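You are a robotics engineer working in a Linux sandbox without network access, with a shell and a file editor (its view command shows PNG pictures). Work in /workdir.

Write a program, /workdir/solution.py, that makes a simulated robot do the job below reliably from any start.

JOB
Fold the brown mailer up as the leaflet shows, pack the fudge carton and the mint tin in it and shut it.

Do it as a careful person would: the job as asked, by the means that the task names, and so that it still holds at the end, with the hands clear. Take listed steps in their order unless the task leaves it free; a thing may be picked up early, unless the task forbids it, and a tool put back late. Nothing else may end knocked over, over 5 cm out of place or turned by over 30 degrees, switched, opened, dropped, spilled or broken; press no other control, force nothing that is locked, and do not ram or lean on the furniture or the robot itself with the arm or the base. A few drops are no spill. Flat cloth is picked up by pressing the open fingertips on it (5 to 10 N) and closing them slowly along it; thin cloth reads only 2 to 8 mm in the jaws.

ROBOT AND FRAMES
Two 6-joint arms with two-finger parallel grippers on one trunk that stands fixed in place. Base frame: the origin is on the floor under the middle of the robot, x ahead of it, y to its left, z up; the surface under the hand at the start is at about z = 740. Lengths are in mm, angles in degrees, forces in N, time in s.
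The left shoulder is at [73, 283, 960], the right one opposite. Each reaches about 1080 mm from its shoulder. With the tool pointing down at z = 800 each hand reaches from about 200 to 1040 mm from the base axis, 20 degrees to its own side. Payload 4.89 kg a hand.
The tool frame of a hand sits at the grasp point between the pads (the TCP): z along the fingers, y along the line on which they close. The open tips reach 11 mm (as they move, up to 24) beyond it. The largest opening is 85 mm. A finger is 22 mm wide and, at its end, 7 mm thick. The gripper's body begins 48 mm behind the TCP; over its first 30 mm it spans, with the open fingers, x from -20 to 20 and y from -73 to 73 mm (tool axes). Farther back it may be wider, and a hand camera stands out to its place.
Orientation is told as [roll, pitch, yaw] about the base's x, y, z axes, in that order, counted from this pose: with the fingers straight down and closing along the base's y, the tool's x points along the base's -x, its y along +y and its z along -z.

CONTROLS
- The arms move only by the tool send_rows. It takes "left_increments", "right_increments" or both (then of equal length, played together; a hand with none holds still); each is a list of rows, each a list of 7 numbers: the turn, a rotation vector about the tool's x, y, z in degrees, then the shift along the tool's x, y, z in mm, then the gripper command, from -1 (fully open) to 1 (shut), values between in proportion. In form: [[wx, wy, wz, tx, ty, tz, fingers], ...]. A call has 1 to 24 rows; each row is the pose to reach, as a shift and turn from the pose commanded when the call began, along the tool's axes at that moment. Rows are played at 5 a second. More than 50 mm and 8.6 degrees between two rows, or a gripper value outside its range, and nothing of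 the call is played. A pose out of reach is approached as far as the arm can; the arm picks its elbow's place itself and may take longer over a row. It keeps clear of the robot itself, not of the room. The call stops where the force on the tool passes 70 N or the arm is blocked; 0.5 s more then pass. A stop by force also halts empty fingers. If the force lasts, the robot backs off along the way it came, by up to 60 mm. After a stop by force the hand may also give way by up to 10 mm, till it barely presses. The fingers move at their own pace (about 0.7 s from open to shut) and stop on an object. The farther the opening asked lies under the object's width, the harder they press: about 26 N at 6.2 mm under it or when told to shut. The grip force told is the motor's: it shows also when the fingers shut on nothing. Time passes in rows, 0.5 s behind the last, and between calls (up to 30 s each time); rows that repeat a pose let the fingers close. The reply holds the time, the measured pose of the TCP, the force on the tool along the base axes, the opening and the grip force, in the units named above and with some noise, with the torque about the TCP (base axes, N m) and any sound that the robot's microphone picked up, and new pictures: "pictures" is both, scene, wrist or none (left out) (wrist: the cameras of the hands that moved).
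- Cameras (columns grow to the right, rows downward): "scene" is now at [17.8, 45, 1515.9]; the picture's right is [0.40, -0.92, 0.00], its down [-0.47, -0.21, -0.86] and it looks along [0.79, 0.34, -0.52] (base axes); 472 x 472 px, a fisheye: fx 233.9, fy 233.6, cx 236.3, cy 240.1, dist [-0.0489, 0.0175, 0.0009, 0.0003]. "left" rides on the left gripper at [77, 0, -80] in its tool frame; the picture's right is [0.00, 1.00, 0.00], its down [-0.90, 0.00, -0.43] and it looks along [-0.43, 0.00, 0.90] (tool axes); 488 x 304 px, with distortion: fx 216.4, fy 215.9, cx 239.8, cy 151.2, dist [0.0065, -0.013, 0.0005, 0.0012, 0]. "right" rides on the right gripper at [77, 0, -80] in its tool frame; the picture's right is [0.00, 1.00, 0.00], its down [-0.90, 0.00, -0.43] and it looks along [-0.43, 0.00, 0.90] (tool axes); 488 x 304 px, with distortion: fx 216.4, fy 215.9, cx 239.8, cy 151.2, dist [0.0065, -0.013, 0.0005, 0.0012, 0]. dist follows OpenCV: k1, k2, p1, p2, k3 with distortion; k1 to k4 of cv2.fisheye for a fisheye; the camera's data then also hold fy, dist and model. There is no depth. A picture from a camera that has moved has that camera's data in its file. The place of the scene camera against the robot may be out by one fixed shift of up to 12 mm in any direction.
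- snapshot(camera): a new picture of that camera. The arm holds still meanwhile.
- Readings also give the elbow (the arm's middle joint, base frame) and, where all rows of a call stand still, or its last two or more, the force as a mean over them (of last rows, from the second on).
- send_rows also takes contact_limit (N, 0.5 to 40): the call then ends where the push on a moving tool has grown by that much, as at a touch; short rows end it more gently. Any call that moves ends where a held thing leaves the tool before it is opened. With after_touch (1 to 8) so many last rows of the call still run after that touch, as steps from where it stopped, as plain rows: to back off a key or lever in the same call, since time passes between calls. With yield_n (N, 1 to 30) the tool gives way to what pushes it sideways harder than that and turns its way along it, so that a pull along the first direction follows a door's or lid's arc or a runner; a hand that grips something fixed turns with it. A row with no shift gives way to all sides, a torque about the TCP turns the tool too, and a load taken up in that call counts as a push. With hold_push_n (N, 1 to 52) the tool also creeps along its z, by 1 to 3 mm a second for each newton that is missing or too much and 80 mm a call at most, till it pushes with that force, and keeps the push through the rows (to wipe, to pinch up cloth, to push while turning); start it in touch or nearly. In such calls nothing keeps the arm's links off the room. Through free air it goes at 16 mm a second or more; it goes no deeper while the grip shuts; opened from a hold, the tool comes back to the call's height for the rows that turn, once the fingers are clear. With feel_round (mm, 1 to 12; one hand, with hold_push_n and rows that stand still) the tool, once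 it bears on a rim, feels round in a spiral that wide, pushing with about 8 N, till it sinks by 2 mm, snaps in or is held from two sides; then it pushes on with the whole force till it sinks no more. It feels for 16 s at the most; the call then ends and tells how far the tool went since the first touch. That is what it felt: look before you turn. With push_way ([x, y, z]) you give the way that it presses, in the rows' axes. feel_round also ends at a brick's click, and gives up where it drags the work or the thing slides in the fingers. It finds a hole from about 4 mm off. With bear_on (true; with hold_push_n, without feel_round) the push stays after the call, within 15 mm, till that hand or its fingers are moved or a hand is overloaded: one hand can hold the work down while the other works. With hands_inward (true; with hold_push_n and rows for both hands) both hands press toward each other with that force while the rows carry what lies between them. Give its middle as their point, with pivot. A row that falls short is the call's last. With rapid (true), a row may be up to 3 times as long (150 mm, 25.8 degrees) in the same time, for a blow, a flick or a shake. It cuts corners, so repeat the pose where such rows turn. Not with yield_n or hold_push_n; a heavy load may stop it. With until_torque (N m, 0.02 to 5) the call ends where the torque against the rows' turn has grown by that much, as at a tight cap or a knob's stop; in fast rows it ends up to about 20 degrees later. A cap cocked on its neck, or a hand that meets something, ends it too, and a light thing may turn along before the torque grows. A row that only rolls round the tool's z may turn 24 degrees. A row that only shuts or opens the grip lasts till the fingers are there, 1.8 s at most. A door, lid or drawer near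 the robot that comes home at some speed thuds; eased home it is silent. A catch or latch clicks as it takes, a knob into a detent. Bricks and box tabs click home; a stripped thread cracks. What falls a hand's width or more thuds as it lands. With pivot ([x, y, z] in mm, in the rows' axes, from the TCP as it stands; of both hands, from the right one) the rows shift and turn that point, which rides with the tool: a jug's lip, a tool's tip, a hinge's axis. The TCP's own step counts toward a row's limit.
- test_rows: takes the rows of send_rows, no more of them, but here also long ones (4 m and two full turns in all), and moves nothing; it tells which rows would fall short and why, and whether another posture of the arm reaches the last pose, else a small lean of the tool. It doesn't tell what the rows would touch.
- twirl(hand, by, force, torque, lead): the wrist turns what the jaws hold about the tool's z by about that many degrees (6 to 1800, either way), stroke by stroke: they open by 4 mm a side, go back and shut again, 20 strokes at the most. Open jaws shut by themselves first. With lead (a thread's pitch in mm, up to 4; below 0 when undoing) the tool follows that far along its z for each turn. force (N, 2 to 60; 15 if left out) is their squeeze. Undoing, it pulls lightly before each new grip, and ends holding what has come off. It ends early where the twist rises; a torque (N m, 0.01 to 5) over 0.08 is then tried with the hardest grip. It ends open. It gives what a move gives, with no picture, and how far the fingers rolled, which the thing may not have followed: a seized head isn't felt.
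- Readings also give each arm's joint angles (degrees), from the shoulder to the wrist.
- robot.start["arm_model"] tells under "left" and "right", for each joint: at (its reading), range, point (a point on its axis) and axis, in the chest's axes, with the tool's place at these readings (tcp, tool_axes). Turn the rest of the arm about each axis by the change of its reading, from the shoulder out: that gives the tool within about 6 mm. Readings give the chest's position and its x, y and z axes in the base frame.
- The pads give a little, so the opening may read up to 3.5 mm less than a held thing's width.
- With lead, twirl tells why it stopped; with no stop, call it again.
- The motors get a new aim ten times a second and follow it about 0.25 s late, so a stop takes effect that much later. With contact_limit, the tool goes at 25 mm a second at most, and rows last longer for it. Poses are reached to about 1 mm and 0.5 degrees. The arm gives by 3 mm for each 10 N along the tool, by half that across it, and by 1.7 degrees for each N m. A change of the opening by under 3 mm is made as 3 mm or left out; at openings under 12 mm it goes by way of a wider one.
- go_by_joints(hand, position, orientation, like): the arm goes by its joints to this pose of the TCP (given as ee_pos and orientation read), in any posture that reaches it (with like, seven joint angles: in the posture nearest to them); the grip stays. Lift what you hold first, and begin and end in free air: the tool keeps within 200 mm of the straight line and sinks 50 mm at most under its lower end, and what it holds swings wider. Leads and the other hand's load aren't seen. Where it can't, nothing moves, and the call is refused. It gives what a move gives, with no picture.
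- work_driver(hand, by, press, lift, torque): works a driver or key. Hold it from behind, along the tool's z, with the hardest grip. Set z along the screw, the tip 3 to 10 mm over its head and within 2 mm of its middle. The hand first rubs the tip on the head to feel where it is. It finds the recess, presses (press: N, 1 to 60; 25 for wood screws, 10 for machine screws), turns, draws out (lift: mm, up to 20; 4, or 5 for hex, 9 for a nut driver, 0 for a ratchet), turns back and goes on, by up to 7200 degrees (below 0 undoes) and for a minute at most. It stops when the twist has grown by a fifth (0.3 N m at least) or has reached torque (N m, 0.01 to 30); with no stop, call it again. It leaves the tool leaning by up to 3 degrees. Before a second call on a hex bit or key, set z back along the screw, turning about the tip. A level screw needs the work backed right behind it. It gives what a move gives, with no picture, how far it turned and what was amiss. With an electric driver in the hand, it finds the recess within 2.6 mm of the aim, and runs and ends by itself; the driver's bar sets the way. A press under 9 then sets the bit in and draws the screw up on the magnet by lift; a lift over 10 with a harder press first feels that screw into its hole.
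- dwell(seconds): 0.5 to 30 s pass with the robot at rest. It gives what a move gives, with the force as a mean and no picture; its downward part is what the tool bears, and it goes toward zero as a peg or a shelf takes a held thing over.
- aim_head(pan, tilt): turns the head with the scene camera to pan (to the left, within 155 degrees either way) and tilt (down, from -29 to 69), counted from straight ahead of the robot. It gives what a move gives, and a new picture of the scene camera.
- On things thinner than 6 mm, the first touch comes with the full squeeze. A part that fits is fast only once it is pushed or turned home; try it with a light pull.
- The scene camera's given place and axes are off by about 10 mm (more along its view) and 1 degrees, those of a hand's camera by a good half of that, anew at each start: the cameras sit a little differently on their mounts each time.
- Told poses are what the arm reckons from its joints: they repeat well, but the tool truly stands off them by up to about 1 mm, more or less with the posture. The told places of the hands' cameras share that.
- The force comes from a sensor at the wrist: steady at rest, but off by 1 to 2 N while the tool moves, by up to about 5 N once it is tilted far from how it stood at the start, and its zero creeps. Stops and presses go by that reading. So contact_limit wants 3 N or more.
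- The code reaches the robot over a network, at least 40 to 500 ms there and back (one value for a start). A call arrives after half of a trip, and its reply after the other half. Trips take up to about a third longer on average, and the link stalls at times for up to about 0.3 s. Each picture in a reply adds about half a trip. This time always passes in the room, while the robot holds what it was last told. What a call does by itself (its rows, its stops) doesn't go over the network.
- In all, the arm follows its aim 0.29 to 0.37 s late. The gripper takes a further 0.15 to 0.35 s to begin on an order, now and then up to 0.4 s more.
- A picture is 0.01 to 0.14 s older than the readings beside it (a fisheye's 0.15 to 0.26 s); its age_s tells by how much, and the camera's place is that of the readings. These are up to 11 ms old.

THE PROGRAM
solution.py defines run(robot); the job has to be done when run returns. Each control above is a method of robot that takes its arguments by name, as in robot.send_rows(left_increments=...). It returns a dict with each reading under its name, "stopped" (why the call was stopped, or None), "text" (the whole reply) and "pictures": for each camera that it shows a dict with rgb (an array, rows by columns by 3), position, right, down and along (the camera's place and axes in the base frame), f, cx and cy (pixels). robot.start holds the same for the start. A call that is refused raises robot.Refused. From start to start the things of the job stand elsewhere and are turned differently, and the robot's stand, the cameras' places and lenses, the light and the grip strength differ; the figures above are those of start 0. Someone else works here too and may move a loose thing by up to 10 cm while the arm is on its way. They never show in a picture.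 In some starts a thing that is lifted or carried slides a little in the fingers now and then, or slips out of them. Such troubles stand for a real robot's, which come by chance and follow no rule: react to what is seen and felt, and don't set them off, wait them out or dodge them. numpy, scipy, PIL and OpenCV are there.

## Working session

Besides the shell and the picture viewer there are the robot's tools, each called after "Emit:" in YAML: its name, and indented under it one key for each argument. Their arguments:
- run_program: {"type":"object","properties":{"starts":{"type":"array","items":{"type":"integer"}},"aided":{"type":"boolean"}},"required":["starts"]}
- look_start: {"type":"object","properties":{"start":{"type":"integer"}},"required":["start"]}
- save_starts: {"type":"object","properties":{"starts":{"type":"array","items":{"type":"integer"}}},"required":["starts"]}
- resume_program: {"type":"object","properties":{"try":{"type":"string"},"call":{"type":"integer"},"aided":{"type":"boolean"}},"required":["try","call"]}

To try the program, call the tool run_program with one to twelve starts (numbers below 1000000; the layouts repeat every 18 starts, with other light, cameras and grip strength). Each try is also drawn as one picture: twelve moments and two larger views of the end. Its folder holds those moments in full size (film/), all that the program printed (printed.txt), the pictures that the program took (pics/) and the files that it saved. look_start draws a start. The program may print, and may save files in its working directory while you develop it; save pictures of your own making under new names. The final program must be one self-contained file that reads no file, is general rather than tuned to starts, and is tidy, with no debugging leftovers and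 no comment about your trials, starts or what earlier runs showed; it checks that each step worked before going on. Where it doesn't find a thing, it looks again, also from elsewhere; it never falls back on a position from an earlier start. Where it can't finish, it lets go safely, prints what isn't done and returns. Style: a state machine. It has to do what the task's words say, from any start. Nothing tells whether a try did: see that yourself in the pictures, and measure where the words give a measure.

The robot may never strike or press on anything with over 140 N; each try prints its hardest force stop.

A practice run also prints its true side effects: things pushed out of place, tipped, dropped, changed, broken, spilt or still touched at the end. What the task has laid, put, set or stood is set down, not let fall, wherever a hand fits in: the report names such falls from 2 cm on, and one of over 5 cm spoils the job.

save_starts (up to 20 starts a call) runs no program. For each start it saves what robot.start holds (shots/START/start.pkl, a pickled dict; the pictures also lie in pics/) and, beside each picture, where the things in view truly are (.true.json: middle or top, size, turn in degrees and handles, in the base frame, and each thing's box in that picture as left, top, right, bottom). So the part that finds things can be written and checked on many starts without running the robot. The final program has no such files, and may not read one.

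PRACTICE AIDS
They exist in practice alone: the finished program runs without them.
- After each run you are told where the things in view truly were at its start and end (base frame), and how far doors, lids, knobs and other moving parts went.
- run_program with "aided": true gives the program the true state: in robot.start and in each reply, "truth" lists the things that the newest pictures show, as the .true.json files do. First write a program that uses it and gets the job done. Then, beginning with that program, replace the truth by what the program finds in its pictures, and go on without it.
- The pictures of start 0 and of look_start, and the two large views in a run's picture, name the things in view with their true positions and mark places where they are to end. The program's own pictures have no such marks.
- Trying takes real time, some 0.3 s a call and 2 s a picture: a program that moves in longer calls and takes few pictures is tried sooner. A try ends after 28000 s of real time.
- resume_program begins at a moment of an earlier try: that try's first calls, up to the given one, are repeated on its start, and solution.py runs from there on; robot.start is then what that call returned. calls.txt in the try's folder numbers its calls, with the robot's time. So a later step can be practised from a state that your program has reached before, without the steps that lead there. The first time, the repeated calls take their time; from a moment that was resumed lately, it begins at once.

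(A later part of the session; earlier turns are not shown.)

View /tmp/a.png

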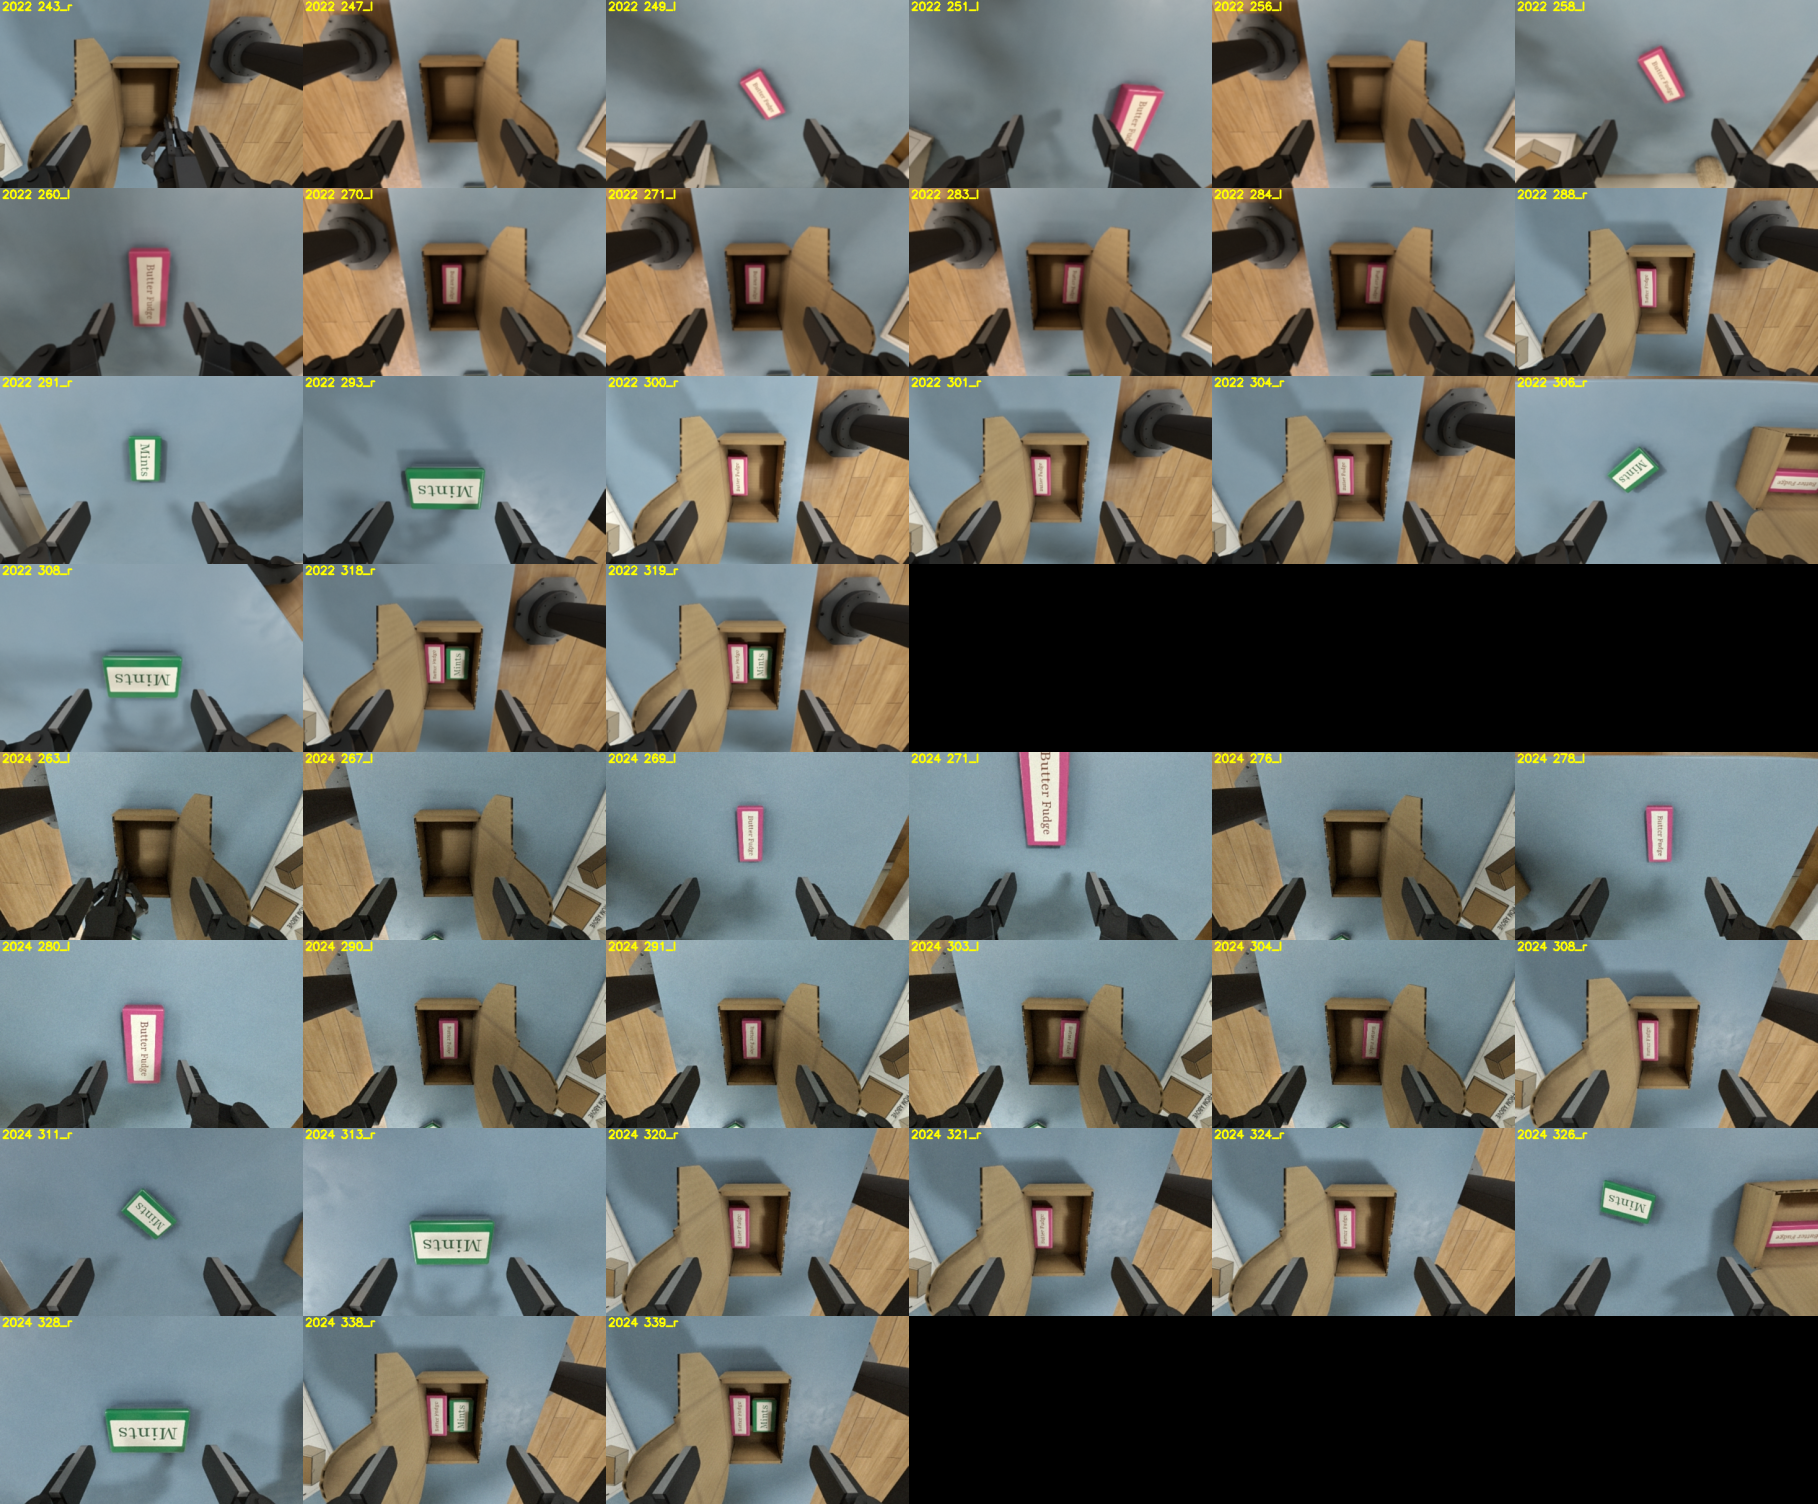

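View /tmp/b.png

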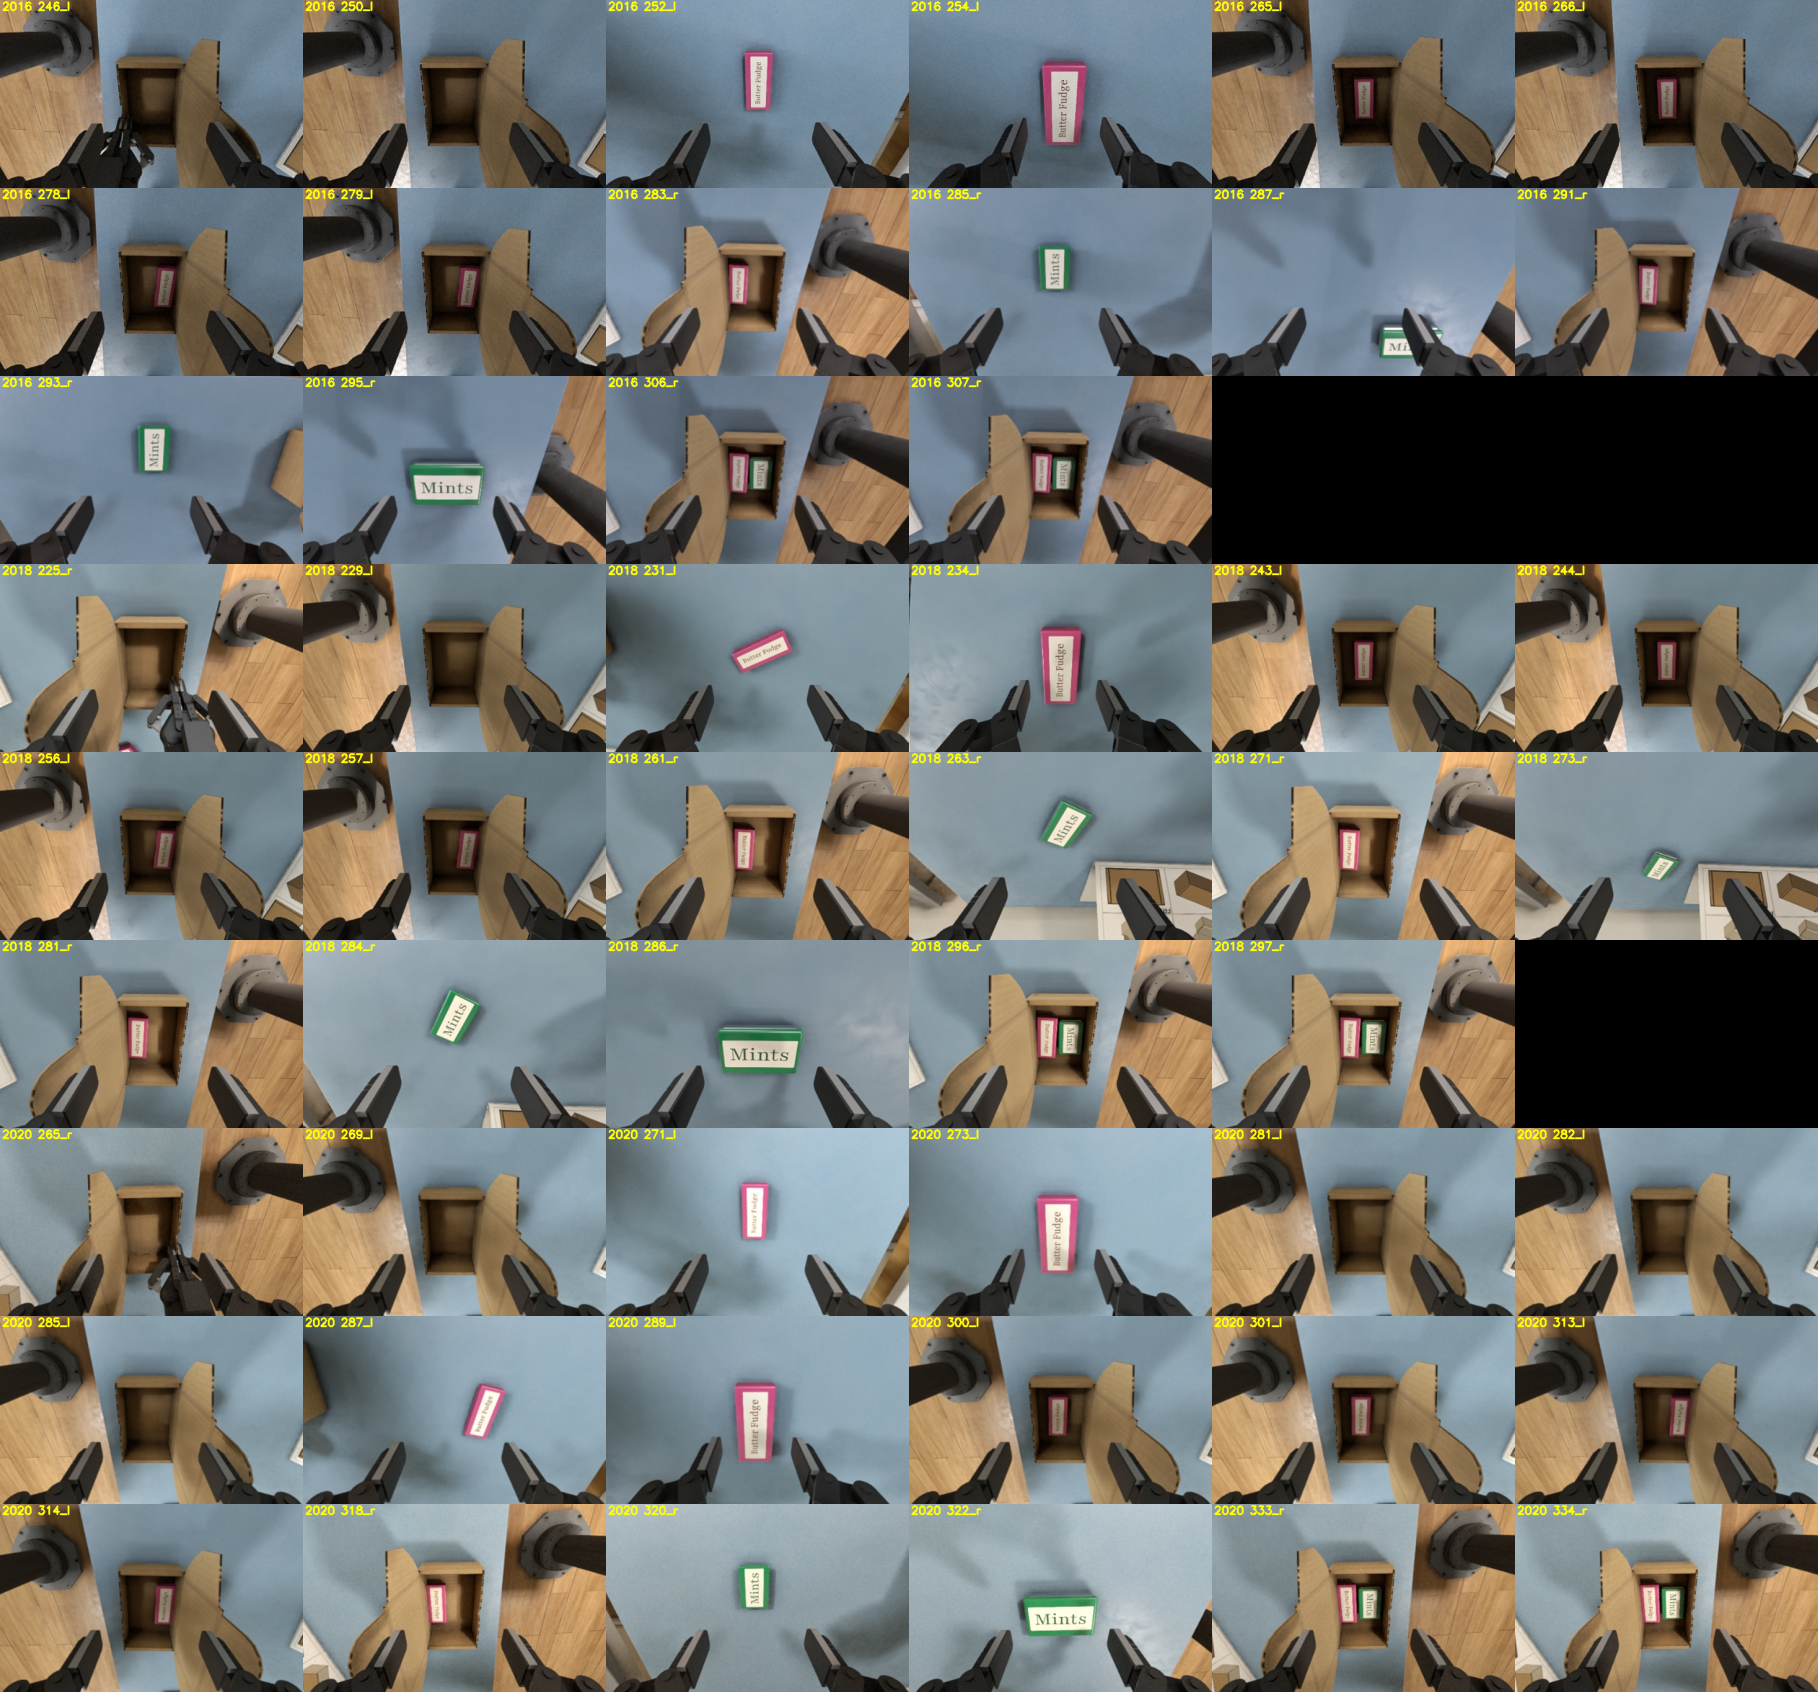

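View /tmp/c.png

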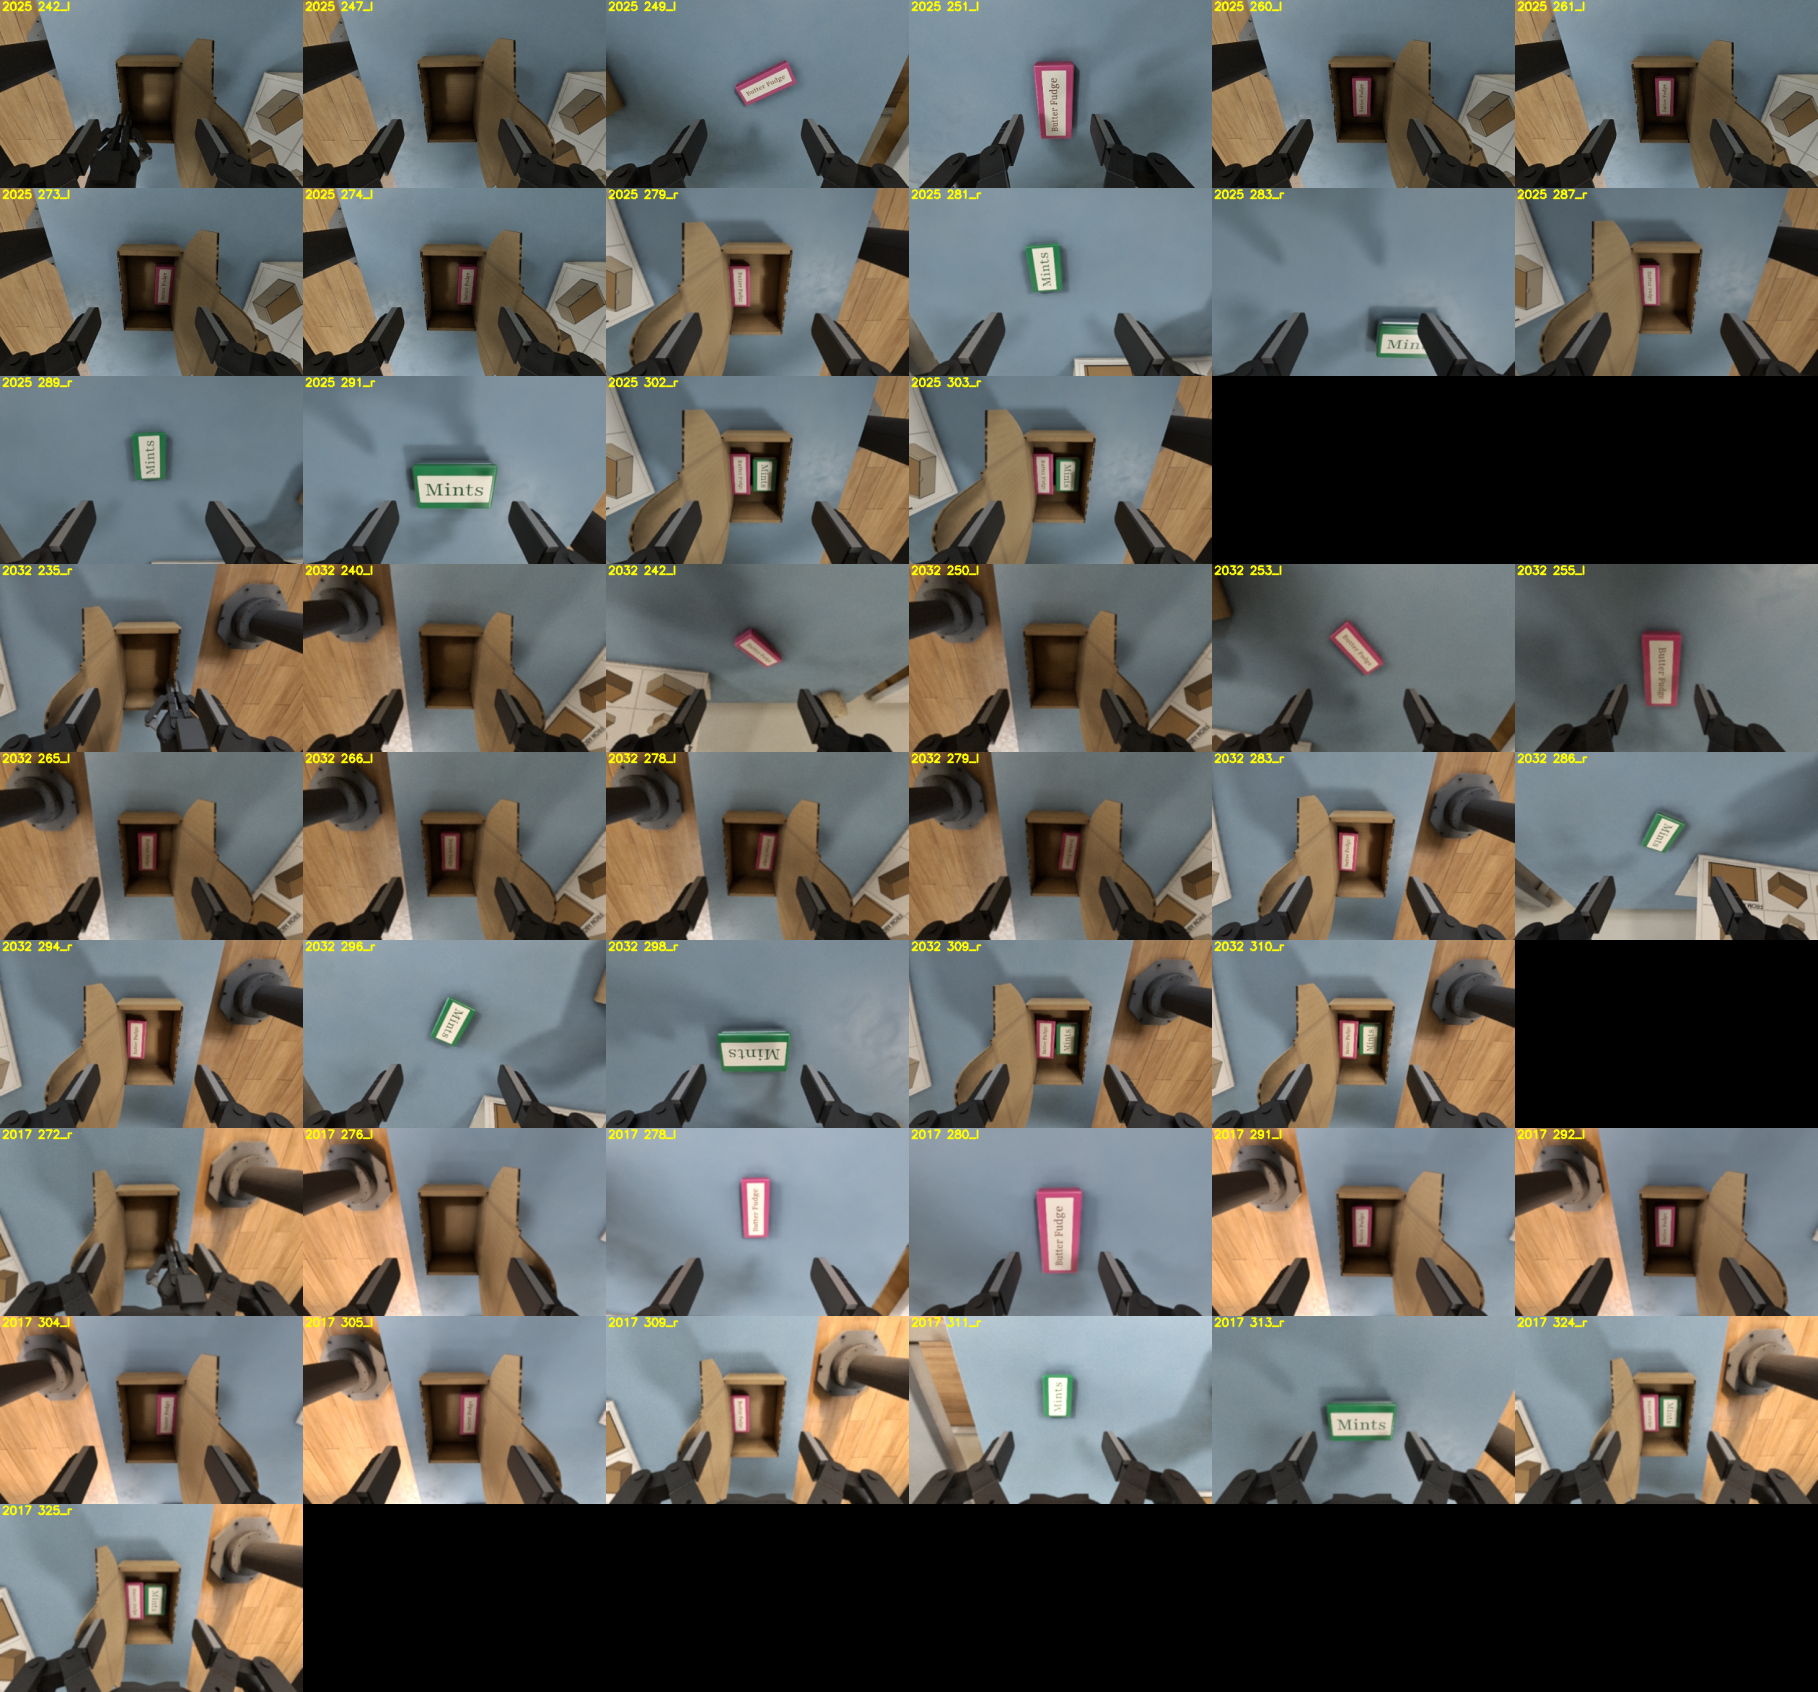

